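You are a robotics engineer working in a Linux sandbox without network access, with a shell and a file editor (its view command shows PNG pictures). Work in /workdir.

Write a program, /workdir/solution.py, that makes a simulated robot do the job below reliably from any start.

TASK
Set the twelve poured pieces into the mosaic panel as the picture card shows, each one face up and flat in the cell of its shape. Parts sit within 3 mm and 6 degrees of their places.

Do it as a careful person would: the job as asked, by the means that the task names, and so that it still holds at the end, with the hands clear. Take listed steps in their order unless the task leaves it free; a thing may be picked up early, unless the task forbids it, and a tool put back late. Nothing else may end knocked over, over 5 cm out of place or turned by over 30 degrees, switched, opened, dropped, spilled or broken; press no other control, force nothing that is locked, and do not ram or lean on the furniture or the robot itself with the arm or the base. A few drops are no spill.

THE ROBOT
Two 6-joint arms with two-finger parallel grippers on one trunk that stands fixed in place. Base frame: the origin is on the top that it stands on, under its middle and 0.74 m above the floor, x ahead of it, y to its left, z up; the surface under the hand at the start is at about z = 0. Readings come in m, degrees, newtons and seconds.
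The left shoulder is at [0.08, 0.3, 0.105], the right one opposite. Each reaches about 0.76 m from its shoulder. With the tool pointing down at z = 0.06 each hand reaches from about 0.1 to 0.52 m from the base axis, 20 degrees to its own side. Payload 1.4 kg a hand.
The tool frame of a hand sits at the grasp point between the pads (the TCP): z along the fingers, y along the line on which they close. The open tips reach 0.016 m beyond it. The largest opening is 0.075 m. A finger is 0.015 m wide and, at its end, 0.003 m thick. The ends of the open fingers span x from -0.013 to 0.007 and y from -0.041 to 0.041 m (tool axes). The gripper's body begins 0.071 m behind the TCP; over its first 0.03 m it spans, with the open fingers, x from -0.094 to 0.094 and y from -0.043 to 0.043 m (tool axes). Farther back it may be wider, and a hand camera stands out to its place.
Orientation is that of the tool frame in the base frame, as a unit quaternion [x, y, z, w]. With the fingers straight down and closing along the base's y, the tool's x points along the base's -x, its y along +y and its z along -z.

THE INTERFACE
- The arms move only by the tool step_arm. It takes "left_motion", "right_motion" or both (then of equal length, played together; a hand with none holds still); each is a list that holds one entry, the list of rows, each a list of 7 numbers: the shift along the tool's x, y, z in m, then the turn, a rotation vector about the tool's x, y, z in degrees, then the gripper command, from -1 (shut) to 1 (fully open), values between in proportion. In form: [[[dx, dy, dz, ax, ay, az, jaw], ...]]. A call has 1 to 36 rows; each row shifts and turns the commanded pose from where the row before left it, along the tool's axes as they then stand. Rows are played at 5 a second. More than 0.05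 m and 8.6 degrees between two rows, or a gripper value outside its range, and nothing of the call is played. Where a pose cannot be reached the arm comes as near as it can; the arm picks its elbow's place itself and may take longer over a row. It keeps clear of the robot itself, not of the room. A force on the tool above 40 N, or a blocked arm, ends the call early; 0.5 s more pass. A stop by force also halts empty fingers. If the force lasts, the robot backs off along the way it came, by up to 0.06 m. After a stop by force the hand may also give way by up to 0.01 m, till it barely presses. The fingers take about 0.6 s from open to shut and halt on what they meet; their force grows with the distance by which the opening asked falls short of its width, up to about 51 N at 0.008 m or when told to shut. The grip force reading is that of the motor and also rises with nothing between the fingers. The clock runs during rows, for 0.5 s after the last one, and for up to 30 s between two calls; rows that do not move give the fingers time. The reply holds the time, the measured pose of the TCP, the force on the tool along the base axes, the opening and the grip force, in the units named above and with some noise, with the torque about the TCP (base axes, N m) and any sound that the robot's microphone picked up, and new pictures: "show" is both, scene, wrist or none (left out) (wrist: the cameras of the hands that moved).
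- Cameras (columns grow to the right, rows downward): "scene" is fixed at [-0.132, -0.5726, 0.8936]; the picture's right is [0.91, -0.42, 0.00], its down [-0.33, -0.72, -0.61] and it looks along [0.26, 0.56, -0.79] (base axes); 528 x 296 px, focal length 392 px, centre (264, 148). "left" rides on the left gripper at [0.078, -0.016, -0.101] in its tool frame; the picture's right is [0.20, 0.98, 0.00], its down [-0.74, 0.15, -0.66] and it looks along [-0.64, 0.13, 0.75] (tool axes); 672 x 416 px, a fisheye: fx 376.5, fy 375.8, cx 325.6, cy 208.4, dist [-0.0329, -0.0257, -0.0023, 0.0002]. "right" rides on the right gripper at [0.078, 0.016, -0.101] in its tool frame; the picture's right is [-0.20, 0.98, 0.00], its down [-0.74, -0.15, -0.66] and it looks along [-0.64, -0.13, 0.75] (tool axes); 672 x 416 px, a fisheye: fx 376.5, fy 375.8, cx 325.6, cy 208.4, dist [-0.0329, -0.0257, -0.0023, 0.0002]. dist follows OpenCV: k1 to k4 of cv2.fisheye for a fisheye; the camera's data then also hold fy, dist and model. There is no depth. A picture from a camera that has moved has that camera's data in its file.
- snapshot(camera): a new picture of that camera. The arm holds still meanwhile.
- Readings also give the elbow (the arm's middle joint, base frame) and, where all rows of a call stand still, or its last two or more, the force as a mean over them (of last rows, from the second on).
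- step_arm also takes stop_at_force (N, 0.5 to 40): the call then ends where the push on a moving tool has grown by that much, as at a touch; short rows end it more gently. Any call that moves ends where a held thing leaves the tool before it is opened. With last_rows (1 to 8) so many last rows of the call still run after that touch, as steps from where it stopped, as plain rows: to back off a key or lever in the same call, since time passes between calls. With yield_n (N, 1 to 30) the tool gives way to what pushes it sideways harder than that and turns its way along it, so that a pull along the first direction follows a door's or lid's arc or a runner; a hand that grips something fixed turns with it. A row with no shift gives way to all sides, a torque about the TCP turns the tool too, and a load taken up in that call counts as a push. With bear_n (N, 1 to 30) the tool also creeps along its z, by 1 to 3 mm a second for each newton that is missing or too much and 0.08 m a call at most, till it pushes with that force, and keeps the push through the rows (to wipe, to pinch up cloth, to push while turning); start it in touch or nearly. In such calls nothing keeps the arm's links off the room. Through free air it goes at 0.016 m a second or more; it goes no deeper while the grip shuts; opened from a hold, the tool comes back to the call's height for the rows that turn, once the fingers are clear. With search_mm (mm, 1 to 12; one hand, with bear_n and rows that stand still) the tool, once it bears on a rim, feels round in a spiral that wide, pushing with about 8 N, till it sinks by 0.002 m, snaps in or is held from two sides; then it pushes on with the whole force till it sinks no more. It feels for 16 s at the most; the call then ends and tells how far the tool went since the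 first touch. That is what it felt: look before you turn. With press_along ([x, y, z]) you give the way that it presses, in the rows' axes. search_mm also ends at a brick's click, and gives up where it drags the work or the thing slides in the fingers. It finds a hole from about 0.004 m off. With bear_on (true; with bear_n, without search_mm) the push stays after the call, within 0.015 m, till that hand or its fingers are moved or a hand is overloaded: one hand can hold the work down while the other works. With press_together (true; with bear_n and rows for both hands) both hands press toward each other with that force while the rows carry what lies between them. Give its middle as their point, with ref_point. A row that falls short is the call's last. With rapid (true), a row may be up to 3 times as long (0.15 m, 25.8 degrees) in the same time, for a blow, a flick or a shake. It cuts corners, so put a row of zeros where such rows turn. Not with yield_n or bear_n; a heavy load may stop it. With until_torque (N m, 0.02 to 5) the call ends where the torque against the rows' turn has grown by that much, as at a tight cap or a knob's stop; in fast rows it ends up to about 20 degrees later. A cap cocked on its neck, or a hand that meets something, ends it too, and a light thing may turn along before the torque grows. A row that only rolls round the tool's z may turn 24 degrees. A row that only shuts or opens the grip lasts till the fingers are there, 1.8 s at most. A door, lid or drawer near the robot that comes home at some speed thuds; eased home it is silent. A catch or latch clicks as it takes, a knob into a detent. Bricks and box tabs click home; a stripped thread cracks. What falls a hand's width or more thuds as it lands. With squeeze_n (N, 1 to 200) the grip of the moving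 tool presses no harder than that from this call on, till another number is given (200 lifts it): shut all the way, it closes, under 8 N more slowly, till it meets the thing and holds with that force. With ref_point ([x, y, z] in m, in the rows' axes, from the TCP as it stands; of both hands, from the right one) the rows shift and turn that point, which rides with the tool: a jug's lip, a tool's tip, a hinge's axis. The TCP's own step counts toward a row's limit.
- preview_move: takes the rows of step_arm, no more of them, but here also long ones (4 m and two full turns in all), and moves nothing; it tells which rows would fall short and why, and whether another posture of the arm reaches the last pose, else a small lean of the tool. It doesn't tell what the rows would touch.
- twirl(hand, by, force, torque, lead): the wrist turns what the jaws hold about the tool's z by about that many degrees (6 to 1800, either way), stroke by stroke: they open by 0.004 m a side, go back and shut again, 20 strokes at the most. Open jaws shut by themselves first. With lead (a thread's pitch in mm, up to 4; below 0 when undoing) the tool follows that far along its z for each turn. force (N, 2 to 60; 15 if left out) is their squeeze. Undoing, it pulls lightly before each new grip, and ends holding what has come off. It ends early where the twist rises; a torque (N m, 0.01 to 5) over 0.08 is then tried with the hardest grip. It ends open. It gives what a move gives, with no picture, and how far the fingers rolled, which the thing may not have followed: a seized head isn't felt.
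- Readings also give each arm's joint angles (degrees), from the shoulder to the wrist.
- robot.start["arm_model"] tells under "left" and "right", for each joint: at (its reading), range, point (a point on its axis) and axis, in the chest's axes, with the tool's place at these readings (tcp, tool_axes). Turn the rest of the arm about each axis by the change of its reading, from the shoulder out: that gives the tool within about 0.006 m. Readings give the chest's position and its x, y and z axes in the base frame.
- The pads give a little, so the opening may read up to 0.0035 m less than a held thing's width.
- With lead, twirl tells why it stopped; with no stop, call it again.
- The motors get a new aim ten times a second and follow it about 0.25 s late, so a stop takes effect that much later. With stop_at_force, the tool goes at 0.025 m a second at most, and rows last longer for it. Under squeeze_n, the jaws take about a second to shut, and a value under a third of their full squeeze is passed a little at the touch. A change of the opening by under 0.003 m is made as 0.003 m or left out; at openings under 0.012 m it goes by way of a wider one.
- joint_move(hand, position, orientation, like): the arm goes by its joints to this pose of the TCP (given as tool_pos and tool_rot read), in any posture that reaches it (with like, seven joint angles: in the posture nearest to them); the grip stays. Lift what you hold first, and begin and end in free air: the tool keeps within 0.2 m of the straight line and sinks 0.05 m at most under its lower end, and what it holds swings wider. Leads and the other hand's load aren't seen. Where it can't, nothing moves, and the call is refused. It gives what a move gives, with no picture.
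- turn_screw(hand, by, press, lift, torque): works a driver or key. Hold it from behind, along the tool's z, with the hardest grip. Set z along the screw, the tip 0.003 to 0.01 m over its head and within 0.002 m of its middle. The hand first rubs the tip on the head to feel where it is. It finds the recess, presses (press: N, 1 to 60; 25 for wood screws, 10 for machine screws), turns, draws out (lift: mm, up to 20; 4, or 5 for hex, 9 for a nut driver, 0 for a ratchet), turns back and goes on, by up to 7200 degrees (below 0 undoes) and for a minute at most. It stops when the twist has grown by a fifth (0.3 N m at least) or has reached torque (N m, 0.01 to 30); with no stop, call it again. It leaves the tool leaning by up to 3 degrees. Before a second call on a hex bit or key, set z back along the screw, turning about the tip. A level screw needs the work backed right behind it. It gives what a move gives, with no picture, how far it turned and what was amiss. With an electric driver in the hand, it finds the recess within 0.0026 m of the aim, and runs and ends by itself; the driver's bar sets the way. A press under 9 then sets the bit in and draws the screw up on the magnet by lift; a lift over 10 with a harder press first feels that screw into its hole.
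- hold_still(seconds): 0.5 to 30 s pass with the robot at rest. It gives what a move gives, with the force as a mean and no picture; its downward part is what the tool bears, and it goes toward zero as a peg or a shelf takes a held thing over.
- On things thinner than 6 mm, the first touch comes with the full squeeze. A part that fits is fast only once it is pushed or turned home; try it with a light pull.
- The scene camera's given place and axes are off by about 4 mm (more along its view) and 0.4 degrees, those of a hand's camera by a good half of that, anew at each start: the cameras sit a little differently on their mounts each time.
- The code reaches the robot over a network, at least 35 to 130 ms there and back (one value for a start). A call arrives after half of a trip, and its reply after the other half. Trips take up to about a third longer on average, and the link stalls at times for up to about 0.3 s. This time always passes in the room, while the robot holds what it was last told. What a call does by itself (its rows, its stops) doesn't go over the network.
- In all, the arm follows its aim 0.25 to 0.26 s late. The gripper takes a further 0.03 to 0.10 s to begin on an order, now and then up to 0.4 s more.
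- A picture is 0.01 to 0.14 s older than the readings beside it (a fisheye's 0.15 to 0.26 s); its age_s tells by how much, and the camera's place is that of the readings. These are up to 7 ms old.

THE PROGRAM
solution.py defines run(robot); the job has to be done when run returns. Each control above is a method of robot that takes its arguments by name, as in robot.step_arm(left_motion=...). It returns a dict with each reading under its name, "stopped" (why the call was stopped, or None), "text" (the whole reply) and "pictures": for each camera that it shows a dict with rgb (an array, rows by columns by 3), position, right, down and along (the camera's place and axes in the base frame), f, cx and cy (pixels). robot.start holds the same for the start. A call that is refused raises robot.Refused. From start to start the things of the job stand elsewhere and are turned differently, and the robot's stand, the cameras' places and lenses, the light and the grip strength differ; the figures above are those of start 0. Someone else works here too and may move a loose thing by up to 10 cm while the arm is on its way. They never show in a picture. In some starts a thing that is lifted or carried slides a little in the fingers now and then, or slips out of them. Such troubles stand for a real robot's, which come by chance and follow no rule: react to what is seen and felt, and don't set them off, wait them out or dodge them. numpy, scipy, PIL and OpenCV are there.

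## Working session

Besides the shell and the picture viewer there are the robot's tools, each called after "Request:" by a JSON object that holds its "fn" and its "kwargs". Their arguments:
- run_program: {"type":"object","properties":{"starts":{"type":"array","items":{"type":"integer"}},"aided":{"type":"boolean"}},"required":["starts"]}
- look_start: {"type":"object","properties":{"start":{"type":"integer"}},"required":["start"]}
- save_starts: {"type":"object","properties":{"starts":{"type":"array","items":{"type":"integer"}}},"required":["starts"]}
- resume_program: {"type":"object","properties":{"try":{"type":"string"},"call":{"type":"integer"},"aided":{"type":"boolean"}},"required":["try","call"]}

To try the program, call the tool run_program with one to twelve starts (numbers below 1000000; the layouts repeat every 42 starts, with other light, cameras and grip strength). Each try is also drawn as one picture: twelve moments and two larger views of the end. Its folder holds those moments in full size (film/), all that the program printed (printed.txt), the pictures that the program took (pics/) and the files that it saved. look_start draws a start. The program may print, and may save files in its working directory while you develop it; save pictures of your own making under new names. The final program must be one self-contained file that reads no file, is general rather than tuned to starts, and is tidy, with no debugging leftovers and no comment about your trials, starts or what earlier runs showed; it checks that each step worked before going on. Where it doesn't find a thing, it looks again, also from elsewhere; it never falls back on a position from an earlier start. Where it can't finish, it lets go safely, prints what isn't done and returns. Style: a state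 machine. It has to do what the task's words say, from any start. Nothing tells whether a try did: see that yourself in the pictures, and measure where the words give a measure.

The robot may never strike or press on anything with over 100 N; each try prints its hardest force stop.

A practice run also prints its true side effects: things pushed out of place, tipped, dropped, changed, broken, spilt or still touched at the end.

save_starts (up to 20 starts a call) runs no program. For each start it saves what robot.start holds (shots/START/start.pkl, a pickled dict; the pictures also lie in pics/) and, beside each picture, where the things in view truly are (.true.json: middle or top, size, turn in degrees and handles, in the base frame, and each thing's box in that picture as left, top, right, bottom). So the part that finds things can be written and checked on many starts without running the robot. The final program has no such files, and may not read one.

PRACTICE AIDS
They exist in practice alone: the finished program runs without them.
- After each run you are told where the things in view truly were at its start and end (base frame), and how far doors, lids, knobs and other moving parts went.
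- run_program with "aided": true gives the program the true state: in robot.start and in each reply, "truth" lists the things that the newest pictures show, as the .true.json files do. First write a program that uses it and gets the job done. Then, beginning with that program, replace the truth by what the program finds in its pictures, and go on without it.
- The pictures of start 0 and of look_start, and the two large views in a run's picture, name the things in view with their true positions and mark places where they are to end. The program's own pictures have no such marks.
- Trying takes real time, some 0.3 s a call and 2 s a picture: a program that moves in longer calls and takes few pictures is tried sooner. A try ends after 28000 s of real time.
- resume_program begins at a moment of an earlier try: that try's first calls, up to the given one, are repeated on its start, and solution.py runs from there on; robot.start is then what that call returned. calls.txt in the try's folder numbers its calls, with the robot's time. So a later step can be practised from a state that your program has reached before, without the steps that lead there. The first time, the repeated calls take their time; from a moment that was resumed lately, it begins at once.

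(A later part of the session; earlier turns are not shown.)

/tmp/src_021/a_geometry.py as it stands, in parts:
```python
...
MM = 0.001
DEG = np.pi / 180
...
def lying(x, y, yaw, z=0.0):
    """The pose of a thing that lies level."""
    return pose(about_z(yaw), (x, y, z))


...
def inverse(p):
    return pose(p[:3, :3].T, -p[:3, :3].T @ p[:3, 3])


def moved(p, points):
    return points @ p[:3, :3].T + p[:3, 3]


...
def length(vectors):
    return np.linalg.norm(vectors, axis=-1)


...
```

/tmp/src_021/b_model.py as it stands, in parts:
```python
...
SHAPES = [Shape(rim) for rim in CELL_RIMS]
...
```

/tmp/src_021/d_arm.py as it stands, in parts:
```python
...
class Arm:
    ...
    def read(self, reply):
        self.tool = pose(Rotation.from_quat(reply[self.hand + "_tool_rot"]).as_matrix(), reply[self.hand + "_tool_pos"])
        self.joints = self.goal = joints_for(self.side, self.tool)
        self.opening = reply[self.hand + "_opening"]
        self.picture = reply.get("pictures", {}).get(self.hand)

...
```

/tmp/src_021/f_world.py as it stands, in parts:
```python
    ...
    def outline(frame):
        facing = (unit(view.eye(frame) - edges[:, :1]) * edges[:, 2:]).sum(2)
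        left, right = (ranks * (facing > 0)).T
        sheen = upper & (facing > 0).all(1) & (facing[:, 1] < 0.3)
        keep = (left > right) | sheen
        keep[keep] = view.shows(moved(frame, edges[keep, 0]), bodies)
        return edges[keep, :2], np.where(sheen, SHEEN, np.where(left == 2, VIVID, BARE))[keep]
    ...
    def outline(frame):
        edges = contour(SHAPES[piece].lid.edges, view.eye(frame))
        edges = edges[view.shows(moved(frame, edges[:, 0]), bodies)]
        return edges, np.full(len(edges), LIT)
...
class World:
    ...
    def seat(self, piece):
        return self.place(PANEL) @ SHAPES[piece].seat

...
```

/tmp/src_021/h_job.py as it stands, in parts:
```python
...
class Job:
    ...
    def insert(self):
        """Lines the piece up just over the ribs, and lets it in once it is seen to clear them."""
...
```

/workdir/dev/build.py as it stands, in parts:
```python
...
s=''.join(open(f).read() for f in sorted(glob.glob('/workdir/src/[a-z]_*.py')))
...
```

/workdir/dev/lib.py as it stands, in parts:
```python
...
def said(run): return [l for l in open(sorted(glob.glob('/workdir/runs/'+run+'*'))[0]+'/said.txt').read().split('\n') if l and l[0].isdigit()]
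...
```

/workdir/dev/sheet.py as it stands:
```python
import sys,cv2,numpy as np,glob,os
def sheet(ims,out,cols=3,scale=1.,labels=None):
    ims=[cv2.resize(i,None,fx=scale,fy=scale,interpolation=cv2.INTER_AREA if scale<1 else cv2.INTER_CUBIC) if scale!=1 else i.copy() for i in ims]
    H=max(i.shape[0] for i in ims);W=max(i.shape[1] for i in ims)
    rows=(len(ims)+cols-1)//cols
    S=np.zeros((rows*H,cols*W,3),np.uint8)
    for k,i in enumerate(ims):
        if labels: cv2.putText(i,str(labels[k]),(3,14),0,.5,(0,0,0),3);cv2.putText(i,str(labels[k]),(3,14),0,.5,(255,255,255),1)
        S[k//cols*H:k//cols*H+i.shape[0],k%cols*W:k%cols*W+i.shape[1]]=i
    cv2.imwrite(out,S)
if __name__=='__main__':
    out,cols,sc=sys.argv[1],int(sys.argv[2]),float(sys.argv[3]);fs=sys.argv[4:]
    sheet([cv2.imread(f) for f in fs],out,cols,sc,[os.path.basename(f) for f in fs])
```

Request:
{"fn": "run_program", "kwargs": {"starts": [200,201,202,203,204,205,206,207,208,209,210,211]}}

```text
start 200: the program ran to its end; ended at 408 s after 158 calls; force stops 0; side effects: none; picture: runs/021_start200/film.png
truly, at the start (base frame, m): mosaic panel middle [0.391, -0.037, 0.011], turned 175.0 degrees; poured mosaic piece middle [0.233, -0.407, 0.008], turned -51.0 degrees; poured mosaic piece middle [0.558, 0.265, 0.008], turned -171.0 degrees; poured mosaic piece middle [0.364, -0.198, 0.008], turned -171.0 degrees; poured mosaic piece middle [0.349, 0.257, 0.008], turned 27.0 degrees; poured mosaic piece middle [0.135, -0.203, 0.008], turned -165.0 degrees; poured mosaic piece middle [0.461, 0.357, 0.008], turned 165.0 degrees; poured mosaic piece middle [0.451, 0.199, 0.008], turned 153.0 degrees; poured mosaic piece middle [0.261, 0.132, 0.008], turned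 -72.0 degrees; poured mosaic piece middle [0.302, -0.297, 0.008], turned -27.0 degrees; poured mosaic piece middle [0.183, -0.056, 0.008], turned 136.0 degrees; poured mosaic piece middle [0.214, 0.354, 0.008], turned 118.0 degrees; poured mosaic piece middle [0.251, -0.185, 0.008], turned 106.0 degrees; grooved mold wall middle [0.38, -0.47, 0.02], turned -180.0 degrees; paint bottle middle [0.64, 0.36, 0.093], turned -100.0 degrees; grooved mold wall middle [0.38, -0.545, 0.02], turned -180.0 degrees
truly, at the end (base frame, m): mosaic panel middle [0.391, -0.037, 0.011], turned 175.0 degrees; poured mosaic piece middle [0.47, 0.005, 0.022], turned 175.0 degrees; poured mosaic piece middle [0.425, 0.004, 0.022], turned 175.0 degrees; poured mosaic piece middle [0.375, 0.018, 0.022], turned 175.0 degrees; poured mosaic piece middle [0.324, 0.013, 0.022], turned 174.0 degrees; poured mosaic piece middle [0.462, -0.047, 0.022], turned 175.0 degrees; poured mosaic piece middle [0.408, -0.045, 0.022], turned 175.0 degrees; poured mosaic piece middle [0.364, -0.026, 0.022], turned 175.0 degrees; poured mosaic piece middle [0.316, -0.041, 0.022], turned 175.0 degrees; poured mosaic piece middle [0.464, -0.095, 0.022], turned 175.0 degrees; poured mosaic piece middle [0.42, -0.089, 0.022], turned 175.0 degrees; poured mosaic piece middle [0.365, -0.081, 0.022], turned 175.0 degrees; poured mosaic piece middle [0.317, -0.083, 0.022], turned 175.0 degrees; grooved mold wall middle [0.38, -0.47, 0.02], turned -180.0 degrees; grooved mold wall middle [0.38, -0.545, 0.02], turned -180.0 degrees; mold base plate middle [0.34, -0.77, 0.038], turned -90.0 degrees
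All twelve pieces are set.

start 201: the program ran to its end; ended at 432 s after 167 calls; force stops 0; side effects: none; picture: runs/021_start201/film.png
truly, at the start (base frame, m): mosaic panel middle [0.35, 0.14, 0.011], turned -90.0 degrees; poured mosaic piece middle [0.493, 0.21, 0.008], turned 166.0 degrees; poured mosaic piece middle [0.422, 0.323, 0.008], turned -117.0 degrees; poured mosaic piece middle [0.495, -0.198, 0.008], turned 165.0 degrees; poured mosaic piece middle [0.206, 0.221, 0.008], turned 121.0 degrees; poured mosaic piece middle [0.073, -0.141, 0.008], turned 4.0 degrees; poured mosaic piece middle [0.553, 0.461, 0.008], turned -63.0 degrees; poured mosaic piece middle [0.433, 0.462, 0.008], turned -160.0 degrees; poured mosaic piece middle [0.336, 0.348, 0.008], turned -4.0 degrees; poured mosaic piece middle [0.26, -0.229, 0.008], turned -89.0 degrees; poured mosaic piece middle [0.156, 0.028, 0.008], turned 151.0 degrees; poured mosaic piece middle [0.185, 0.445, 0.008], turned 61.0 degrees; poured mosaic piece middle [0.466, -0.013, 0.008], turned -164.0 degrees; grooved mold wall middle [0.38, -0.32, 0.02], turned -180.0 degrees; grooved mold wall middle [0.38, -0.395, 0.02], turned -180.0 degrees; round mold core middle [0.47, -0.54, 0.009], turned -90.0 degrees
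truly, at the end (base frame, m): mosaic panel middle [0.35, 0.14, 0.011], turned -90.0 degrees; poured mosaic piece middle [0.302, 0.215, 0.022], turned -90.0 degrees; poured mosaic piece middle [0.305, 0.171, 0.022], turned -90.0 degrees; poured mosaic piece middle [0.297, 0.12, 0.022], turned -91.0 degrees; poured mosaic piece middle [0.306, 0.069, 0.022], turned -90.0 degrees; poured mosaic piece middle [0.354, 0.212, 0.022], turned -90.0 degrees; poured mosaic piece middle [0.356, 0.157, 0.022], turned -90.0 degrees; poured mosaic piece middle [0.341, 0.113, 0.022], turned -90.0 degrees; poured mosaic piece middle [0.361, 0.066, 0.022], turned -90.0 degrees; poured mosaic piece middle [0.401, 0.219, 0.022], turned -90.0 degrees; poured mosaic piece middle [0.398, 0.173, 0.022], turned -91.0 degrees; poured mosaic piece middle [0.396, 0.118, 0.022], turned -90.0 degrees; poured mosaic piece middle [0.403, 0.071, 0.022], turned -90.0 degrees; grooved mold wall middle [0.38, -0.395, 0.02], turned -180.0 degrees; grooved mold wall middle [0.38, -0.32, 0.02], turned -180.0 degrees; mold base plate middle [0.34, -0.62, 0.038], turned -90.0 degrees
All twelve pieces are set.

start 202: the program ran to its end; ended at 409 s after 154 calls; force stops 0; side effects: none; picture: runs/021_start202/film.png
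truly, at the start (base frame, m): mosaic panel middle [0.347, -0.077, 0.011], turned -90.0 degrees; poured mosaic piece middle [0.321, -0.283, 0.008], turned -96.0 degrees; poured mosaic piece middle [0.353, 0.333, 0.008], turned 113.0 degrees; poured mosaic piece middle [0.42, -0.434, 0.008], turned 143.0 degrees; poured mosaic piece middle [0.493, -0.026, 0.008], turned 120.0 degrees; poured mosaic piece middle [0.185, -0.395, 0.008], turned -15.0 degrees; poured mosaic piece middle [0.119, 0.184, 0.008], turned -3.0 degrees; poured mosaic piece middle [0.487, 0.123, 0.008], turned -167.0 degrees; poured mosaic piece middle [0.202, -0.212, 0.008], turned 64.0 degrees; poured mosaic piece middle [0.468, -0.263, 0.008], turned 106.0 degrees; poured mosaic piece middle [0.195, -0.025, 0.008], turned 140.0 degrees; poured mosaic piece middle [0.324, 0.208, 0.008], turned 4.0 degrees; poured mosaic piece middle [0.507, -0.111, 0.008], turned 78.0 degrees; grooved mold wall middle [0.38, -0.52, 0.02], turned -180.0 degrees; paint bottle middle [0.64, 0.31, 0.093], turned -100.0 degrees; paint bottle middle [0.67, 0.39, 0.093], turned -80.0 degrees
truly, at the end (base frame, m): mosaic panel middle [0.347, -0.077, 0.011], turned -90.0 degrees; poured mosaic piece middle [0.297, -0.002, 0.022], turned -90.0 degrees; poured mosaic piece middle [0.301, -0.047, 0.022], turned -90.0 degrees; poured mosaic piece middle [0.294, -0.096, 0.022], turned -90.0 degrees; poured mosaic piece middle [0.302, -0.148, 0.022], turned -90.0 degrees; poured mosaic piece middle [0.349, -0.004, 0.022], turned -89.0 degrees; poured mosaic piece middle [0.352, -0.059, 0.022], turned -90.0 degrees; poured mosaic piece middle [0.338, -0.105, 0.022], turned -90.0 degrees; poured mosaic piece middle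 [0.359, -0.15, 0.022], turned -90.0 degrees; poured mosaic piece middle [0.396, 0.002, 0.022], turned -90.0 degrees; poured mosaic piece middle [0.396, -0.043, 0.022], turned -90.0 degrees; poured mosaic piece middle [0.393, -0.098, 0.022], turned -89.0 degrees; poured mosaic piece middle [0.4, -0.146, 0.022], turned -90.0 degrees; grooved mold wall middle [0.38, -0.52, 0.02], turned -180.0 degrees; grooved mold wall middle [0.38, -0.595, 0.02], turned -180.0 degrees; paint bottle middle [0.64, 0.31, 0.093], turned -100.0 degrees
All twelve pieces are set.

start 203: the program ran to its end; ended at 354 s after 145 calls; force stops 0; side effects: none; picture: runs/021_start203/film.png
truly, at the start (base frame, m): mosaic panel middle [0.265, 0.032, 0.011], turned 152.0 degrees; poured mosaic piece middle [0.21, -0.327, 0.008], turned -150.0 degrees; poured mosaic piece middle [0.41, 0.379, 0.008], turned 11.0 degrees; poured mosaic piece middle [0.19, -0.203, 0.008], turned 61.0 degrees; poured mosaic piece middle [0.57, 0.301, 0.008], turned 147.0 degrees; poured mosaic piece middle [0.319, -0.266, 0.008], turned -152.0 degrees; poured mosaic piece middle [0.215, 0.371, 0.008], turned -18.0 degrees; poured mosaic piece middle [0.418, 0.264, 0.008], turned 41.0 degrees; poured mosaic piece middle [0.445, -0.017, 0.008], turned -178.0 degrees; poured mosaic piece middle [0.486, -0.339, 0.008], turned 109.0 degrees; poured mosaic piece middle [0.418, -0.19, 0.008], turned 125.0 degrees; poured mosaic piece middle [0.269, 0.212, 0.008], turned -105.0 degrees; poured mosaic piece middle [0.577, -0.27, 0.008], turned -169.0 degrees; grooved mold wall middle [0.38, -0.42, 0.02], turned -180.0 degrees; grooved mold wall middle [0.38, -0.495, 0.02], turned -180.0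 degrees; paint bottle middle [0.64, 0.41, 0.093], turned -100.0 degrees
truly, at the end (base frame, m): mosaic panel middle [0.265, 0.032, 0.011], turned 152.0 degrees; poured mosaic piece middle [0.354, 0.041, 0.022], turned 152.0 degrees; poured mosaic piece middle [0.313, 0.058, 0.022], turned 152.0 degrees; poured mosaic piece middle [0.272, 0.088, 0.022], turned 152.0 degrees; poured mosaic piece middle [0.223, 0.106, 0.022], turned 152.0 degrees; poured mosaic piece middle [0.327, -0.004, 0.022], turned 152.0 degrees; poured mosaic piece middle [0.278, 0.019, 0.022], turned 153.0 degrees; poured mosaic piece middle [0.244, 0.053, 0.022], turned 152.0 degrees; poured mosaic piece middle [0.195, 0.059, 0.022], turned 152.0 degrees; poured mosaic piece middle [0.31, -0.049, 0.022], turned 152.0 degrees; poured mosaic piece middle [0.27, -0.026, 0.022], turned 152.0 degrees; poured mosaic piece middle [0.225, 0.003, 0.022], turned 151.0 degrees; poured mosaic piece middle [0.179, 0.019, 0.022], turned 152.0 degrees; grooved mold wall middle [0.38, -0.42, 0.02], turned -180.0 degrees; grooved mold wall middle [0.38, -0.495, 0.02], turned -180.0 degrees; mold base plate middle [0.34, -0.72, 0.038], turned -90.0 degrees
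All twelve pieces are set.

start 204: the program ran to its end; ended at 443 s after 171 calls; force stops 0; side effects: none; picture: runs/021_start204/film.png
truly, at the start (base frame, m): mosaic panel middle [0.396, 0.048, 0.011], turned -78.0 degrees; poured mosaic piece middle [0.26, -0.361, 0.008], turned -160.0 degrees; poured mosaic piece middle [0.496, 0.364, 0.008], turned -121.0 degrees; poured mosaic piece middle [0.346, -0.192, 0.008], turned -107.0 degrees; poured mosaic piece middle [0.163, 0.142, 0.008], turned 46.0 degrees; poured mosaic piece middle [0.091, -0.076, 0.008], turned -65.0 degrees; poured mosaic piece middle [0.375, 0.233, 0.008], turned -48.0 degrees; poured mosaic piece middle [0.382, 0.346, 0.008], turned -114.0 degrees; poured mosaic piece middle [0.206, 0.276, 0.008], turned 104.0 degrees; poured mosaic piece middle [0.275, -0.154, 0.008], turned -163.0 degrees; poured mosaic piece middle [0.179, -0.288, 0.008], turned -166.0 degrees; poured mosaic piece middle [0.223, 0.364, 0.008], turned -77.0 degrees; poured mosaic piece middle [0.402, -0.298, 0.008], turned -135.0 degrees; grooved mold wall middle [0.38, -0.42, 0.02], turned -180.0 degrees; grooved mold wall middle [0.38, -0.495, 0.02], turned -180.0 degrees; paint bottle middle [0.64, 0.41, 0.093], turned -100.0 degrees
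truly, at the end (base frame, m): mosaic panel middle [0.396, 0.048, 0.011], turned -78.0 degrees; poured mosaic piece middle [0.334, 0.111, 0.022], turned -78.0 degrees; poured mosaic piece middle [0.346, 0.068, 0.022], turned -79.0 degrees; poured mosaic piece middle [0.348, 0.017, 0.022], turned -78.0 degrees; poured mosaic piece middle [0.366, -0.031, 0.022], turned -78.0 degrees; poured mosaic piece middle [0.384, 0.119, 0.022], turned -78.0 degrees; poured mosaic piece middle [0.398, 0.067, 0.022], turned -78.0 degrees; poured mosaic piece middle [0.392, 0.019, 0.022], turned -78.0 degrees; poured mosaic piece middle [0.421, -0.022, 0.022], turned -78.0 degrees; poured mosaic piece middle [0.43, 0.135, 0.022], turned -78.0 degrees; poured mosaic piece middle [0.437, 0.09, 0.022], turned -79.0 degrees; poured mosaic piece middle [0.445, 0.035, 0.022], turned -77.0 degrees; poured mosaic piece middle [0.461, -0.01, 0.022], turned -78.0 degrees; grooved mold wall middle [0.38, -0.42, 0.02], turned -180.0 degrees; grooved mold wall middle [0.38, -0.495, 0.02], turned -180.0 degrees; mold base plate middle [0.34, -0.72, 0.038], turned -90.0 degrees
All twelve pieces are set.

start 205: the program ran to its end; ended at 464 s after 172 calls; force stops 0; side effects: none; picture: runs/021_start205/film.png
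truly, at the start (base frame, m): mosaic panel middle [0.35, 0.34, 0.011], turned -90.0 degrees; poured mosaic piece middle [0.435, 0.132, 0.008], turned 116.0 degrees; poured mosaic piece middle [0.361, 0.736, 0.008], turned -6.0 degrees; poured mosaic piece middle [0.466, 0.038, 0.008], turned -26.0 degrees; poured mosaic piece middle [0.256, 0.697, 0.008], turned -158.0 degrees; poured mosaic piece middle [0.346, 0.155, 0.008], turned -56.0 degrees; poured mosaic piece middle [0.235, 0.608, 0.008], turned 31.0 degrees; poured mosaic piece middle [0.596, 0.619, 0.008], turned -2.0 degrees; poured mosaic piece middle [0.209, 0.469, 0.008], turned -60.0 degrees; poured mosaic piece middle [0.477, 0.347, 0.008], turned 26.0 degrees; poured mosaic piece middle [0.204, 0.352, 0.008], turned -5.0 degrees; poured mosaic piece middle [0.073, 0.459, 0.008], turned -11.0 degrees; poured mosaic piece middle [0.619, 0.052, 0.008], turned 0.0 degrees; round mold core middle [0.47, -0.34, 0.009], turned -90.0 degrees; grooved mold wall middle [0.38, -0.195, 0.02], turned -180.0 degrees; mold base plate middle [0.34, -0.42, 0.038], turned -90.0 degrees
truly, at the end (base frame, m): mosaic panel middle [0.35, 0.34, 0.011], turned -90.0 degrees; poured mosaic piece middle [0.3, 0.415, 0.022], turned -90.0 degrees; poured mosaic piece middle [0.305, 0.371, 0.022], turned -90.0 degrees; poured mosaic piece middle [0.297, 0.32, 0.022], turned -90.0 degrees; poured mosaic piece middle [0.305, 0.269, 0.022], turned -90.0 degrees; poured mosaic piece middle [0.352, 0.412, 0.022], turned -90.0 degrees; poured mosaic piece middle [0.356, 0.358, 0.022], turned -90.0 degrees; poured mosaic piece middle [0.341, 0.312, 0.022], turned -90.0 degrees; poured mosaic piece middle [0.36, 0.267,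 0.022], turned -90.0 degrees; poured mosaic piece middle [0.401, 0.419, 0.022], turned -91.0 degrees; poured mosaic piece middle [0.399, 0.373, 0.022], turned -91.0 degrees; poured mosaic piece middle [0.396, 0.318, 0.022], turned -90.0 degrees; poured mosaic piece middle [0.402, 0.271, 0.022], turned -90.0 degrees; mold base plate middle [0.34, -0.42, 0.038], turned -90.0 degrees; mold divider middle [0.271, -0.655, 0.026], turned -90.0 degrees; mold divider middle [0.307, -0.655, 0.026], turned -90.0 degrees
All twelve pieces are set.

start 206: the program ran to its end; ended at 445 s after 174 calls; force stops 0; side effects: none; picture: runs/021_start206/film.png
truly, at the start (base frame, m): mosaic panel middle [0.312, 0.034, 0.011], turned 3.0 degrees; poured mosaic piece middle [0.471, -0.241, 0.008], turned -16.0 degrees; poured mosaic piece middle [0.535, 0.335, 0.008], turned 76.0 degrees; poured mosaic piece middle [0.587, -0.258, 0.008], turned 88.0 degrees; poured mosaic piece middle [0.366, 0.204, 0.008], turned 110.0 degrees; poured mosaic piece middle [0.296, -0.25, 0.008], turned -61.0 degrees; poured mosaic piece middle [0.271, 0.361, 0.008], turned 84.0 degrees; poured mosaic piece middle [0.483, 0.002, 0.008], turned 88.0 degrees; poured mosaic piece middle [0.192, 0.209, 0.008], turned -69.0 degrees; poured mosaic piece middle [0.37, -0.158, 0.008], turned 126.0 degrees; poured mosaic piece middle [0.285, -0.149, 0.008], turned 162.0 degrees; poured mosaic piece middle [0.368, 0.455, 0.008], turned 92.0 degrees; poured mosaic piece middle [0.406, -0.361, 0.008], turned 80.0 degrees; grooved mold wall middle [0.38, -0.42, 0.02], turned -180.0 degrees; grooved mold wall middle [0.38, -0.495, 0.02], turned -180.0 degrees; paint bottle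 middle [0.64, 0.41, 0.093], turned -100.0 degrees
truly, at the end (base frame, m): mosaic panel middle [0.312, 0.034, 0.011], turned 3.0 degrees; poured mosaic piece middle [0.24, -0.019, 0.022], turned 3.0 degrees; poured mosaic piece middle [0.284, -0.012, 0.022], turned 2.0 degrees; poured mosaic piece middle [0.335, -0.019, 0.022], turned 3.0 degrees; poured mosaic piece middle [0.386, -0.007, 0.022], turned 3.0 degrees; poured mosaic piece middle [0.239, 0.032, 0.022], turned 3.0 degrees; poured mosaic piece middle [0.294, 0.039, 0.022], turned 3.0 degrees; poured mosaic piece middle [0.34, 0.025, 0.022], turned 3.0 degrees; poured mosaic piece middle [0.385, 0.047, 0.022], turned 2.0 degrees; poured mosaic piece middle [0.231, 0.08, 0.022], turned 4.0 degrees; poured mosaic piece middle [0.277, 0.08, 0.022], turned 3.0 degrees; poured mosaic piece middle [0.332, 0.081, 0.022], turned 3.0 degrees; poured mosaic piece middle [0.379, 0.089, 0.022], turned 3.0 degrees; grooved mold wall middle [0.38, -0.42, 0.02], turned -180.0 degrees; grooved mold wall middle [0.38, -0.495, 0.02], turned -180.0 degrees; mold base plate middle [0.34, -0.72, 0.038], turned -90.0 degrees
All twelve pieces are set.

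start 207: the program ran to its end; ended at 447 s after 172 calls; force stops 0; side effects: none; picture: runs/021_start207/film.png
truly, at the start (base frame, m): mosaic panel middle [0.35, -0.16, 0.011], turned -90.0 degrees; poured mosaic piece middle [0.212, -0.203, 0.008], turned -103.0 degrees; poured mosaic piece middle [0.592, 0.132, 0.008], turned -83.0 degrees; poured mosaic piece middle [0.486, -0.393, 0.008], turned 105.0 degrees; poured mosaic piece middle [0.097, 0.167, 0.008], turned -12.0 degrees; poured mosaic piece middle [0.321, -0.425, 0.008], turned -107.0 degrees; poured mosaic piece middle [0.243, 0.153, 0.008], turned -53.0 degrees; poured mosaic piece middle [0.444, 0.085, 0.008], turned -163.0 degrees; poured mosaic piece middle [0.084, -0.056, 0.008], turned 100.0 degrees; poured mosaic piece middle [0.495, -0.479, 0.008], turned -139.0 degrees; poured mosaic piece middle [0.169, -0.103, 0.008], turned -23.0 degrees; poured mosaic piece middle [0.414, 0.191, 0.008], turned 72.0 degrees; poured mosaic piece middle [0.499, -0.276, 0.008], turned 145.0 degrees; paint bottle middle [0.64, 0.21, 0.093], turned -100.0 degrees; paint bottle middle [0.67, 0.29, 0.093], turned -80.0 degrees; picture card middle [0.647, -0.145, 0.133], turned -90.0 degrees
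truly, at the end (base frame, m): mosaic panel middle [0.35, -0.16, 0.011], turned -90.0 degrees; poured mosaic piece middle [0.3, -0.085, 0.022], turned -90.0 degrees; poured mosaic piece middle [0.306, -0.13, 0.022], turned -90.0 degrees; poured mosaic piece middle [0.296, -0.18, 0.022], turned -90.0 degrees; poured mosaic piece middle [0.305, -0.231, 0.022], turned -90.0 degrees; poured mosaic piece middle [0.353, -0.088, 0.022], turned -90.0 degrees; poured mosaic piece middle [0.356, -0.141, 0.022], turned -89.0 degrees; poured mosaic piece middle [0.34, -0.188, 0.022], turned -90.0 degrees; poured mosaic piece middle [0.36, -0.234, 0.022], turned -89.0 degrees; poured mosaic piece middle [0.401, -0.08, 0.022], turned -90.0 degrees; poured mosaic piece middle [0.399, -0.128, 0.022], turned -90.0 degrees; poured mosaic piece middle [0.395, -0.182, 0.022], turned -90.0 degrees; poured mosaic piece middle [0.402, -0.229, 0.022], turned -90.0 degrees; grooved mold wall middle [0.38, -0.62, 0.02], turned -180.0 degrees; grooved mold wall middle [0.38, -0.695, 0.02], turned -180.0 degrees
All twelve pieces are set.

start 208: the program ran to its end; ended at 438 s after 164 calls; force stops 0; side effects: none; picture: runs/021_start208/film.png
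truly, at the start (base frame, m): mosaic panel middle [0.243, 0.072, 0.011], turned -97.0 degrees; poured mosaic piece middle [0.41, 0.141, 0.008], turned -117.0 degrees; poured mosaic piece middle [0.374, 0.366, 0.008], turned -45.0 degrees; poured mosaic piece middle [0.378, -0.258, 0.008], turned 105.0 degrees; poured mosaic piece middle [0.477, 0.285, 0.008], turned 90.0 degrees; poured mosaic piece middle [0.448, -0.061, 0.008], turned 7.0 degrees; poured mosaic piece middle [0.101, 0.458, 0.008], turned 76.0 degrees; poured mosaic piece middle [0.417, 0.032, 0.008], turned -69.0 degrees; poured mosaic piece middle [0.335, 0.486, 0.008], turned -84.0 degrees; poured mosaic piece middle [0.527, -0.139, 0.008], turned -5.0 degrees; poured mosaic piece middle [0.351, -0.1, 0.008], turned 7.0 degrees; poured mosaic piece middle [0.255, 0.31, 0.008], turned 30.0 degrees; poured mosaic piece middle [0.312, -0.178, 0.008], turned 85.0 degrees; grooved mold wall middle [0.38, -0.32, 0.02], turned -180.0 degrees; grooved mold wall middle [0.38, -0.395, 0.02], turned -180.0 degrees; round mold core middle [0.47, -0.54, 0.009], turned -90.0 degrees
truly, at the end (base frame, m): mosaic panel middle [0.243, 0.072, 0.011], turned -97.0 degrees; poured mosaic piece middle [0.203, 0.153, 0.022], turned -97.0 degrees; poured mosaic piece middle [0.203, 0.108, 0.022], turned -97.0 degrees; poured mosaic piece middle [0.188, 0.059, 0.022], turned -97.0 degrees; poured mosaic piece middle [0.19, 0.006, 0.022], turned -97.0 degrees; poured mosaic piece middle [0.254, 0.144, 0.022], turned -97.0 degrees; poured mosaic piece middle [0.252, 0.09, 0.022], turned -97.0 degrees; poured mosaic piece middle [0.232, 0.045, 0.022], turned -97.0 degrees; poured mosaic piece middle [0.246,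 -0.002, 0.022], turned -96.0 degrees; poured mosaic piece middle [0.303, 0.146, 0.022], turned -97.0 degrees; poured mosaic piece middle [0.295, 0.099, 0.022], turned -96.0 degrees; poured mosaic piece middle [0.286, 0.045, 0.022], turned -97.0 degrees; poured mosaic piece middle [0.288, -0.002, 0.022], turned -97.0 degrees; grooved mold wall middle [0.38, -0.395, 0.02], turned -180.0 degrees; grooved mold wall middle [0.38, -0.32, 0.02], turned -180.0 degrees; mold base plate middle [0.34, -0.62, 0.038], turned -90.0 degrees
All twelve pieces are set.

start 209: the program ran to its end; ended at 385 s after 161 calls; force stops 0; side effects: none; picture: runs/021_start209/film.png
truly, at the start (base frame, m): mosaic panel middle [0.287, 0.097, 0.011], turned 90.0 degrees; poured mosaic piece middle [0.253, -0.283, 0.008], turned 174.0 degrees; poured mosaic piece middle [0.396, 0.479, 0.008], turned 143.0 degrees; poured mosaic piece middle [0.47, -0.166, 0.008], turned 162.0 degrees; poured mosaic piece middle [0.131, 0.063, 0.008], turned 67.0 degrees; poured mosaic piece middle [0.403, -0.277, 0.008], turned -40.0 degrees; poured mosaic piece middle [0.396, 0.299, 0.008], turned 177.0 degrees; poured mosaic piece middle [0.428, 0.197, 0.008], turned -172.0 degrees; poured mosaic piece middle [0.423, 0.39, 0.008], turned 12.0 degrees; poured mosaic piece middle [0.424, 0.128, 0.008], turned -87.0 degrees; poured mosaic piece middle [0.231, -0.112, 0.008], turned -113.0 degrees; poured mosaic piece middle [0.14, 0.174, 0.008], turned -103.0 degrees; poured mosaic piece middle [0.434, -0.042, 0.008], turned 92.0 degrees; grooved mold wall middle [0.33, -0.37, 0.02], turned -180.0 degrees; grooved mold wall middle [0.33, -0.445, 0.02], turned -180.0 degrees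; picture card middle [0.584, 0.133, 0.133], turned -88.0 degrees
truly, at the end (base frame, m): mosaic panel middle [0.287, 0.097, 0.011], turned 90.0 degrees; poured mosaic piece middle [0.336, 0.022, 0.022], turned 89.0 degrees; poured mosaic piece middle [0.332, 0.066, 0.022], turned 90.0 degrees; poured mosaic piece middle [0.34, 0.117, 0.022], turned 89.0 degrees; poured mosaic piece middle [0.332, 0.168, 0.022], turned 90.0 degrees; poured mosaic piece middle [0.284, 0.025, 0.022], turned 90.0 degrees; poured mosaic piece middle [0.282, 0.079, 0.022], turned 90.0 degrees; poured mosaic piece middle [0.296, 0.125, 0.022], turned 90.0 degrees; poured mosaic piece middle [0.277, 0.17, 0.022], turned 90.0 degrees; poured mosaic piece middle [0.237, 0.018, 0.022], turned 90.0 degrees; poured mosaic piece middle [0.238, 0.064, 0.022], turned 89.0 degrees; poured mosaic piece middle [0.242, 0.119, 0.022], turned 90.0 degrees; poured mosaic piece middle [0.235, 0.167, 0.022], turned 90.0 degrees; grooved mold wall middle [0.33, -0.445, 0.02], turned -180.0 degrees; grooved mold wall middle [0.33, -0.37, 0.02], turned -180.0 degrees; mold base plate middle [0.29, -0.67, 0.038], turned -90.0 degrees
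All twelve pieces are set.

start 210: the program ran to its end; ended at 475 s after 176 calls; force stops 0; side effects: none; picture: runs/021_start210/film.png
truly, at the start (base frame, m): mosaic panel middle [0.289, 0.038, 0.011], turned -175.0 degrees; poured mosaic piece middle [0.081, -0.079, 0.008], turned 34.0 degrees; poured mosaic piece middle [0.161, 0.439, 0.008], turned 46.0 degrees; poured mosaic piece middle [0.25, -0.247, 0.008], turned -15.0 degrees; poured mosaic piece middle [0.32, 0.196, 0.008], turned 156.0 degrees; poured mosaic piece middle [0.301, -0.345, 0.008], turned 134.0 degrees; poured mosaic piece middle [0.056, 0.153, 0.008], turned 133.0 degrees; poured mosaic piece middle [0.393, 0.407, 0.008], turned -129.0 degrees; poured mosaic piece middle [0.195, 0.213, 0.008], turned 170.0 degrees; poured mosaic piece middle [0.423, -0.294, 0.008], turned 97.0 degrees; poured mosaic piece middle [0.131, -0.215, 0.008], turned -58.0 degrees; poured mosaic piece middle [0.28, 0.306, 0.008], turned 102.0 degrees; poured mosaic piece middle [0.22, -0.16, 0.008], turned 10.0 degrees; paint bottle middle [0.54, 0.41, 0.093], turned -100.0 degrees; grooved mold wall middle [0.28, -0.42, 0.02], turned -180.0 degrees; grooved mold wall middle [0.28, -0.495, 0.02], turned -180.0 degrees
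truly, at the end (base frame, m): mosaic panel middle [0.289, 0.038, 0.011], turned -175.0 degrees; poured mosaic piece middle [0.36, 0.093, 0.022], turned -175.0 degrees; poured mosaic piece middle [0.316, 0.086, 0.022], turned -175.0 degrees; poured mosaic piece middle [0.265, 0.089, 0.022], turned -175.0 degrees; poured mosaic piece middle [0.214, 0.077, 0.022], turned -176.0 degrees; poured mosaic piece middle [0.361, 0.041, 0.022], turned -177.0 degrees; poured mosaic piece middle [0.307, 0.034, 0.022], turned -175.0 degrees; poured mosaic piece middle [0.26, 0.045, 0.022], turned -175.0 degrees; poured mosaic piece middle [0.217, 0.021, 0.022], turned -175.0 degrees; poured mosaic piece middle [0.371, -0.006, 0.022], turned -175.0 degrees; poured mosaic piece middle [0.325, -0.008, 0.022], turned -176.0 degrees; poured mosaic piece middle [0.271, -0.009, 0.022], turned -176.0 degrees; poured mosaic piece middle [0.224, -0.021, 0.022], turned -175.0 degrees; grooved mold wall middle [0.28, -0.42, 0.02], turned -180.0 degrees; grooved mold wall middle [0.28, -0.495, 0.02], turned -180.0 degrees; round mold core middle [0.37, -0.64, 0.009], turned -90.0 degrees
All twelve pieces are set.

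start 211: the program ran to its end; ended at 423 s after 167 calls; force stops 0; side effects: none; picture: runs/021_start211/film.png
truly, at the start (base frame, m): mosaic panel middle [0.307, -0.005, 0.011], turned 168.0 degrees; poured mosaic piece middle [0.492, 0.03, 0.008], turned -148.0 degrees; poured mosaic piece middle [0.58, 0.201, 0.008], turned -29.0 degrees; poured mosaic piece middle [0.405, -0.335, 0.008], turned -27.0 degrees; poured mosaic piece middle [0.096, 0.145, 0.008], turned 55.0 degrees; poured mosaic piece middle [0.436, -0.238, 0.008], turned 53.0 degrees; poured mosaic piece middle [0.351, 0.174, 0.008], turned -179.0 degrees; poured mosaic piece middle [0.448, 0.202, 0.008], turned -113.0 degrees; poured mosaic piece middle [0.376, 0.294, 0.008], turned 16.0 degrees; poured mosaic piece middle [0.49, -0.153, 0.008], turned 72.0 degrees; poured mosaic piece middle [0.311, -0.187, 0.008], turned 52.0 degrees; poured mosaic piece middle [0.248, 0.217, 0.008], turned 121.0 degrees; poured mosaic piece middle [0.479, -0.458, 0.008], turned 176.0 degrees; grooved mold wall middle [0.38, -0.52, 0.02], turned -180.0 degrees; paint bottle middle [0.64, 0.31, 0.093], turned -100.0 degrees; paint bottle middle [0.67, 0.39, 0.093], turned -80.0 degrees
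truly, at the end (base frame, m): mosaic panel middle [0.307, -0.005, 0.011], turned 168.0 degrees; poured mosaic piece middle [0.391, 0.026, 0.022], turned 168.0 degrees; poured mosaic piece middle [0.346, 0.032, 0.022], turned 168.0 degrees; poured mosaic piece middle [0.298, 0.051, 0.022], turned 168.0 degrees; poured mosaic piece middle [0.246, 0.054, 0.022], turned 168.0 degrees; poured mosaic piece middle [0.378, -0.023, 0.022], turned 167.0 degrees; poured mosaic piece middle [0.324, -0.015, 0.022], turned 168.0 degrees; poured mosaic piece middle [0.282, 0.009, 0.022], turned 168.0 degrees; poured mosaic piece middle [0.232, 0.0, 0.022], turned 168.0 degrees; poured mosaic piece middle [0.374, -0.072, 0.022], turned 168.0 degrees; poured mosaic piece middle [0.328, -0.059, 0.022], turned 168.0 degrees; poured mosaic piece middle [0.276, -0.045, 0.022], turned 168.0 degrees; poured mosaic piece middle [0.228, -0.042, 0.022], turned 167.0 degrees; grooved mold wall middle [0.38, -0.52, 0.02], turned -180.0 degrees; grooved mold wall middle [0.38, -0.595, 0.02], turned -180.0 degrees; round mold core middle [0.47, -0.74, 0.009], turned -90.0 degrees
All twelve pieces are set.
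```

```bash
cd /workdir; ls runs/021_start200; head -c 600 runs/021_start200/said.txt; cat dev/lib.py | head -40
cat > dev/verify.py <<'EOF'
"""verify.py RUNS: the true end of each run against the seats."""
import re, sys
sys.path.insert(0, "/workdir/dev")
import numpy as np
from lib import *
for run in sys.argv[1:]:
    text = open(run + "/said.txt").read()
    end = [l for l in text.splitlines() if l.startswith("truly, at the end")][0]
    start = [l for l in text.splitlines() if l.startswith("truly, at the start")][0]
    def parse(line):
        return [(m[0].strip(), np.array([float(v) for v in m[1].split(",")]), float(m[2]))
                for m in re.findall(r"([a-z ]+) middle \[([^\]]+)\], turned (-?[\d.]+)", line.split("m):")[1])]
    things = parse(end)
    panel = [t for t in things if t[0] == "mosaic panel"][0]
    panel0 = [t for t in parse(start) if t[0] == "mosaic panel"]
    P = lying(*panel[1][:2], panel[2] * DEG)
    pieces = [t for t in things if "piece" in t[0]]
    mids = [(s.outline.corners.min(0) + s.outline.corners.max(0)) / 2 + s.seat[:2, 3] for s in SHAPES]
    errs, used = [], set()
    for name, at, yaw in pieces:
        local = moved(inverse(P), at)
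        k = int(np.argmin([length(local[:2] - m) for m in mids]))
        used.add(k)
        errs.append((length(local[:2] - mids[k]) * 1000, abs((yaw - panel[2] + 180) % 360 - 180), at[2]))
    errs = np.array(errs)
    print(run.split("/")[-1], "pieces", len(pieces), "cells", len(used), "worst %.1f mm %.0f deg" % tuple(errs[:, :2].max(0)), "z", sorted(set(errs[:, 2])),
          "panel moved %.0f mm" % (length(panel0[0][1] - panel[1]) * 1000) if panel0 else "", text.splitlines()[0].split(";", 1)[1].split("; picture")[0])
EOF
python dev/verify.py runs/021_*
```

```text
calls.txt
film
film.png
pics
printed.txt
solution.py
import glob,pickle,json,sys,time,os
sys.path.insert(0,'/workdir/dev')
NOTES=[]
def note(*a): NOTES.append(a)
def say(*a): print(*a)
for _f in sorted(glob.glob(os.environ.get('SRC','/workdir/src')+'/[a-z]_*.py')): exec(compile(open(_f).read(),_f,'exec'))
from sheet import sheet
np.set_printoptions(precision=2,suppress=True,linewidth=170)
UNITS=np.array([MM]*3+[DEG]*3)
def rd(o,h): return pose(Rotation.from_quat(o[h+'_tool_rot']).as_matrix(),o[h+'_tool_pos'])
def campose(p):
    u,_,v=np.linalg.svd(np.array([p['right'],p['down'],p['along']]).T);return pose(u@v,p['position'])
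def logpics(run):
    return [(i,h,p,o) for i,(n,kw,o) in enumerate(pickle.load(open('/workdir/runs/'+run+'/log.pkl','rb'))) for h,p in o.get('pictures',{}).items() if h!='scene']
def shot(s): return pickle.load(open(f'/workdir/shots/{s}/start.pkl','rb'))
SZ=[(46, 48), (56, 56), (60, 40), (53, 56), (51, 58), (52, 55), (59, 52), (49, 56), (38, 45), (54, 48), (57, 55), (57, 41)]
def truth_poses(tr):
    out={}
    for t in tr:
        if 'piece' in t['name']:
            k=int(np.argmin(np.abs(np.array(SZ)-1000*np.array(t['size'][:2])).sum(1)));c=SHAPES[k].outline.corners
            out[k]=lying(*t['centre'][:2],t['yaw']*DEG,t['foot_top_z'][0])@shift(*-(c.min(0)+c.max(0))/2)
        elif 'panel' in t['name']: out[12]=lying(*t['centre'][:2],t['yaw']*DEG)
        elif 'card' in t['name']: out['card']=lying(*t['centre'][:2],t['yaw']*DEG)
    return out
def canvas(p,s=2,g=1): return cv2.resize((255*(p['rgb'][...,::-1]/255.)**g).astype(np.uint8),None,fx=s,fy=s,interpolation=cv2.INTER_CUBIC)
def dots(im,uv,col=(0,0,255),s=2,r=1):
    for q in uv:
        if abs(q).max()<3000: cv2.circle(im,tuple(((q+.5)*s-.5).round().astype(int).tolist()),r,col,-1)
def drawfit(im,v,f,s=2,r=1,col=(0,255,0)):
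    if f.count>=12:
        uv=v.pixels(moved(f.pose,f.points));dots(im,uv[f.agrees],col,s,r);dots(im,uv[~f.agrees],(0,0,255),s,r)
class Stub:
    def __init__(s,start): s.start=start
def load(run):
    d=sorted(glob.glob('/workdir/runs/'+run+'*'))[0];L,N=pickle.load(open(d+'/log.pkl','rb'))
    files={h:sorted(glob.glob(d+f'/pics/*_{h}.png')) for h in ('left','right','scene')};cnt={h:0 for h in files}
    for n,kw,o in L:
        for h,p in o.get('pictures',{}).items():
            p['file']=files[h][cnt[h]];cnt[h]+=1head: cannot open 'runs/021_start200/said.txt' for reading: No such file or directory
Traceback (most recent call last):
  File "/workdir/dev/verify.py", line 7, in <module>
    text = open(run + "/said.txt").read()
           ~~~~^^^^^^^^^^^^^^^^^^^
FileNotFoundError: [Errno 2] No such file or directory: 'runs/021_start200/said.txt'
```

View /workdir/runs/021_start210/film.png

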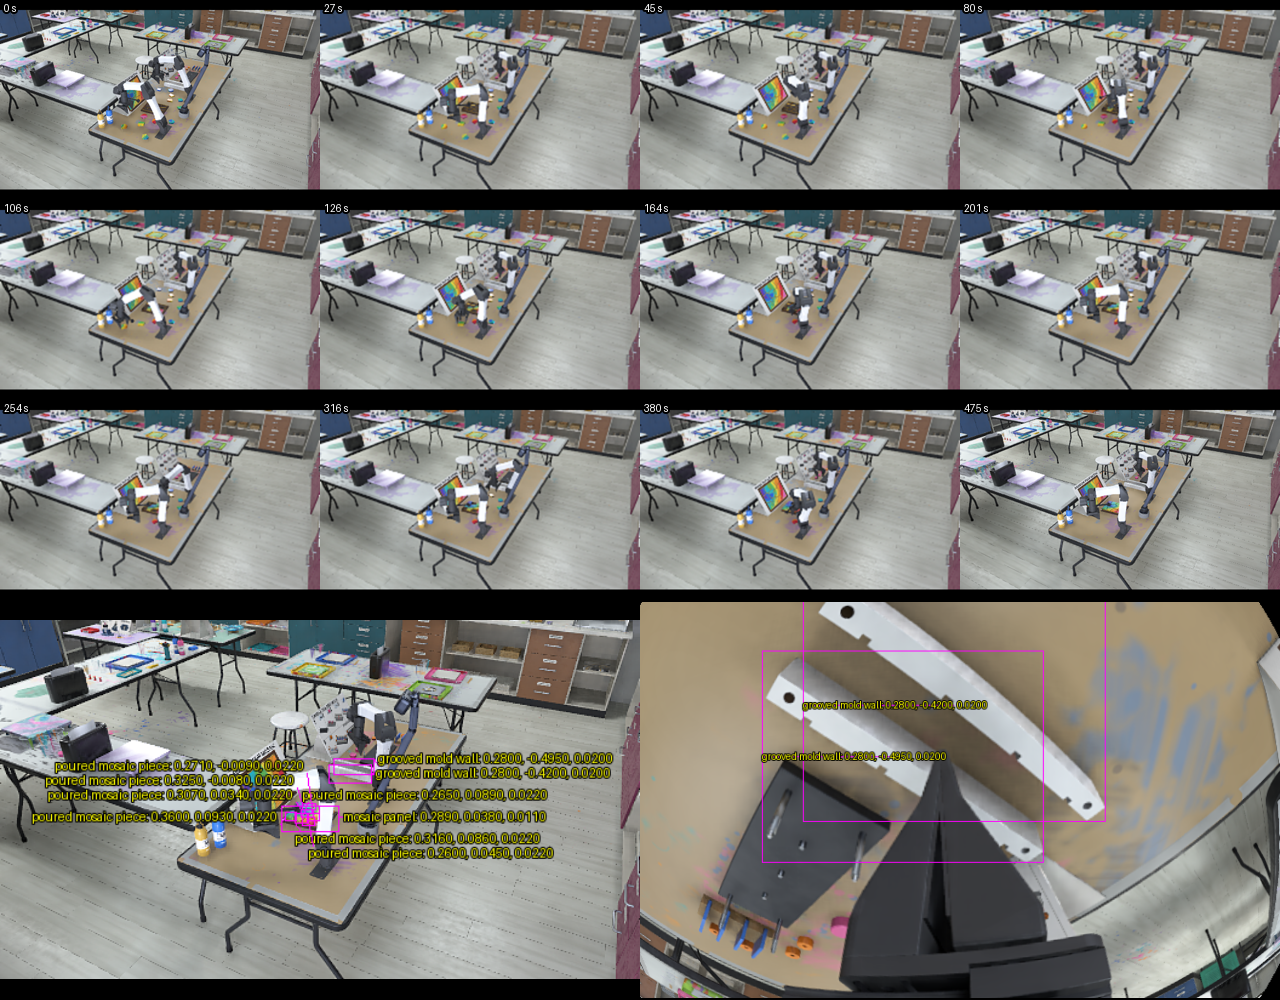

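```bash
cd /workdir; cat > dev/verify.py <<'EOF'
"""verify.py < table: one line a start: number, panel x y yaw, then x y z yaw of twelve pieces (mm, degrees)."""
import sys
sys.path.insert(0, "/workdir/dev")
from lib import *
mids = np.array([(s.outline.corners.min(0) + s.outline.corners.max(0)) / 2 + s.seat[:2, 3] for s in SHAPES])
for line in sys.stdin:
    v = np.array(line.replace(";", " ").split(), float)
    P, pieces = lying(*v[1:3] * MM, v[3] * DEG), v[4:].reshape(-1, 4)
    local = moved(inverse(P), pieces[:, :3] * MM)[:, :2]
    d = length(local[:, None] - mids)
    print(int(v[0]), "pieces", len(pieces), "cells", len(set(d.argmin(1))), "worst %.1f mm" % (d.min(1).max() / MM),
          "%.0f deg" % np.abs((pieces[:, 3] - v[3] + 180) % 360 - 180).max(), "z", set(pieces[:, 2].tolist()))
EOF
python dev/verify.py <<'EOF'
200 391 -37 175; 470 5 22 175; 425 4 22 175; 375 18 22 175; 324 13 22 174; 462 -47 22 175; 408 -45 22 175; 364 -26 22 175; 316 -41 22 175; 464 -95 22 175; 420 -89 22 175; 365 -81 22 175; 317 -83 22 175
201 350 140 -90; 302 215 22 -90; 305 171 22 -90; 297 120 22 -91; 306 69 22 -90; 354 212 22 -90; 356 157 22 -90; 341 113 22 -90; 361 66 22 -90; 401 219 22 -90; 398 173 22 -91; 396 118 22 -90; 403 71 22 -90
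202 347 -77 -90; 297 -2 22 -90; 301 -47 22 -90; 294 -96 22 -90; 302 -148 22 -90; 349 -4 22 -89; 352 -59 22 -90; 338 -105 22 -90; 359 -150 22 -90; 396 2 22 -90; 396 -43 22 -90; 393 -98 22 -89; 400 -146 22 -90
210 289 38 -175; 360 93 22 -175; 316 86 22 -175; 265 89 22 -175; 214 77 22 -176; 361 41 22 -177; 307 34 22 -175; 260 45 22 -175; 217 21 22 -175; 371 -6 22 -175; 325 -8 22 -176; 271 -9 22 -176; 224 -21 22 -175
EOF
cat dev/e8.py; cat dev/build.py; cat dev/rubs.py; cat dev/ed.py
```

```text
200 pieces 12 cells 12 worst 1.4 mm 1 deg z {22.0}
201 pieces 12 cells 12 worst 1.1 mm 1 deg z {22.0}
202 pieces 12 cells 12 worst 1.7 mm 1 deg z {22.0}
210 pieces 12 cells 12 worst 1.2 mm 2 deg z {22.0}
# practice experiment: throw some pieces so that they land anyhow
THROWN = set()
plain_carry = Job.carry
DICE = []


def carry(self):
    if not DICE: DICE.append(np.random.default_rng(int(self.robot.start["left_tool_pos"][2] * 1e4)))
    rng = DICE[0]
    if self.piece in THROWN or len(THROWN) >= 4 or self.counts[self.carry] < 2:
        return plain_carry(self)
    THROWN.add(self.piece)
    mode = (len(THROWN) + int(self.robot.start["left_tool_pos"][2] * 1e4)) % 4
    side = self.arm.side
    panel = self.world.place(PANEL)
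    for _ in range(3000):
        if mode in (0, 2):
            spots = self.planner.free_spots(self.piece); p = spots[rng.integers(len(spots))][1]; z = rng.uniform(0.06, 0.11); lean = -rng.uniform(55, 85)
        elif mode == 1:
            p = moved(panel, np.array([rng.uniform(-.09, .09), rng.uniform(-.07, .07), 0]))[:2]; z = 0.065; lean = -rng.uniform(0, 30)
        else:
            rim = BOARD.inset(-0.002).rim(0.01); p = moved(panel, at_height(rim[rng.integers(len(rim))], 0))[:2]; z = 0.06; lean = -rng.uniform(0, 15)
        tool = lying(*p, rng.uniform(-np.pi, np.pi), z) @ pose(DOWN @ about_y(lean * DEG))
        if self.planner.rate(side, tool, OPEN) < 2: break
    else:
        return plain_carry(self)
    self.travel(self.belief.joints(side, tool))
    self.look()
    say("  throw", mode, p, z, lean)
    self.arm.gap = OPEN; self.arm.wait(5); self.arm.play(look=False)
    self.world.lose(self.piece, self.world.tool(self.arm) @ self.world.load.in_hand); self.world.load = None
    self.rise()
    self.world.take_in([self.look()])
    return self.choose


Job.carry = carry
import sys,glob,re
mode=sys.argv[1]
s=''.join(open(f).read() for f in sorted(glob.glob('/workdir/src/[a-z]_*.py')))
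if mode=='final':
    s=''.join(l for l in s.splitlines(True) if not l.rstrip().endswith('#D'))
else:
    for f in sys.argv[2:]: s+='\n\n'+open(f).read()
    s+=open('/workdir/dev/rec.py').read()
compile(s,'solution.py','exec');open('/workdir/solution.py','w').write(s);print(len(s.splitlines()),'lines')
from lib import *
import re
for run in sorted(sys.argv[1:]):
    run=os.path.basename(run)
    try: S=said(run)
    except Exception: continue
    last=None;L=None
    for i,l in enumerate(S):
        w=l.split()
        if w[1]=='plan': last=l
        if w[1]=='slide' and 'Touch' in last and float(last.split()[6])<6:
            L=L or load(run)[0];k=int(w[2]);c=int(w[0]);e=[int(x.split()[0]) for x in S[i+1:] if x.split()[1]=='choose'][0]
            a,b=true_of(L,c,k),true_of(L,e,k);fin=true_of(L,len(L),k)
            F=[np.round(L[j][2].get(h+'_ft_force'),0).tolist() for j in range(c+1,e+1) for h in ('left','right') if h+'_motion' in L[j][1]]
            print(run,c,'p',k,'side',last.split()[3],'off',((np.array(a[1])-fin[1])*1000).round(),'yaw',a[2]-fin[2],'t',a[3],'->',((np.array(b[1])-fin[1])*1000).round(),'t',b[3],'OK' if b[1][2]<.0226 else 'no',F[1:2])
def sub(f,a,b,n=1):
    p='/workdir/src/'+f;import glob;p=glob.glob(p+'*')[0];s=open(p).read()
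    assert s.count(a)>=1,(f,a[:60]);assert n!=1 or s.count(a)==1,('many',f,a[:60])
    open(p,'w').write(s.replace(a,b))
def between(f,a,z,b):
    import glob;p=glob.glob('/workdir/src/'+f+'*')[0];s=open(p).read();i=s.index(a);j=s.index(z,i+1) if z else len(s)
    open(p,'w').write(s[:i]+b+s[j:])
```

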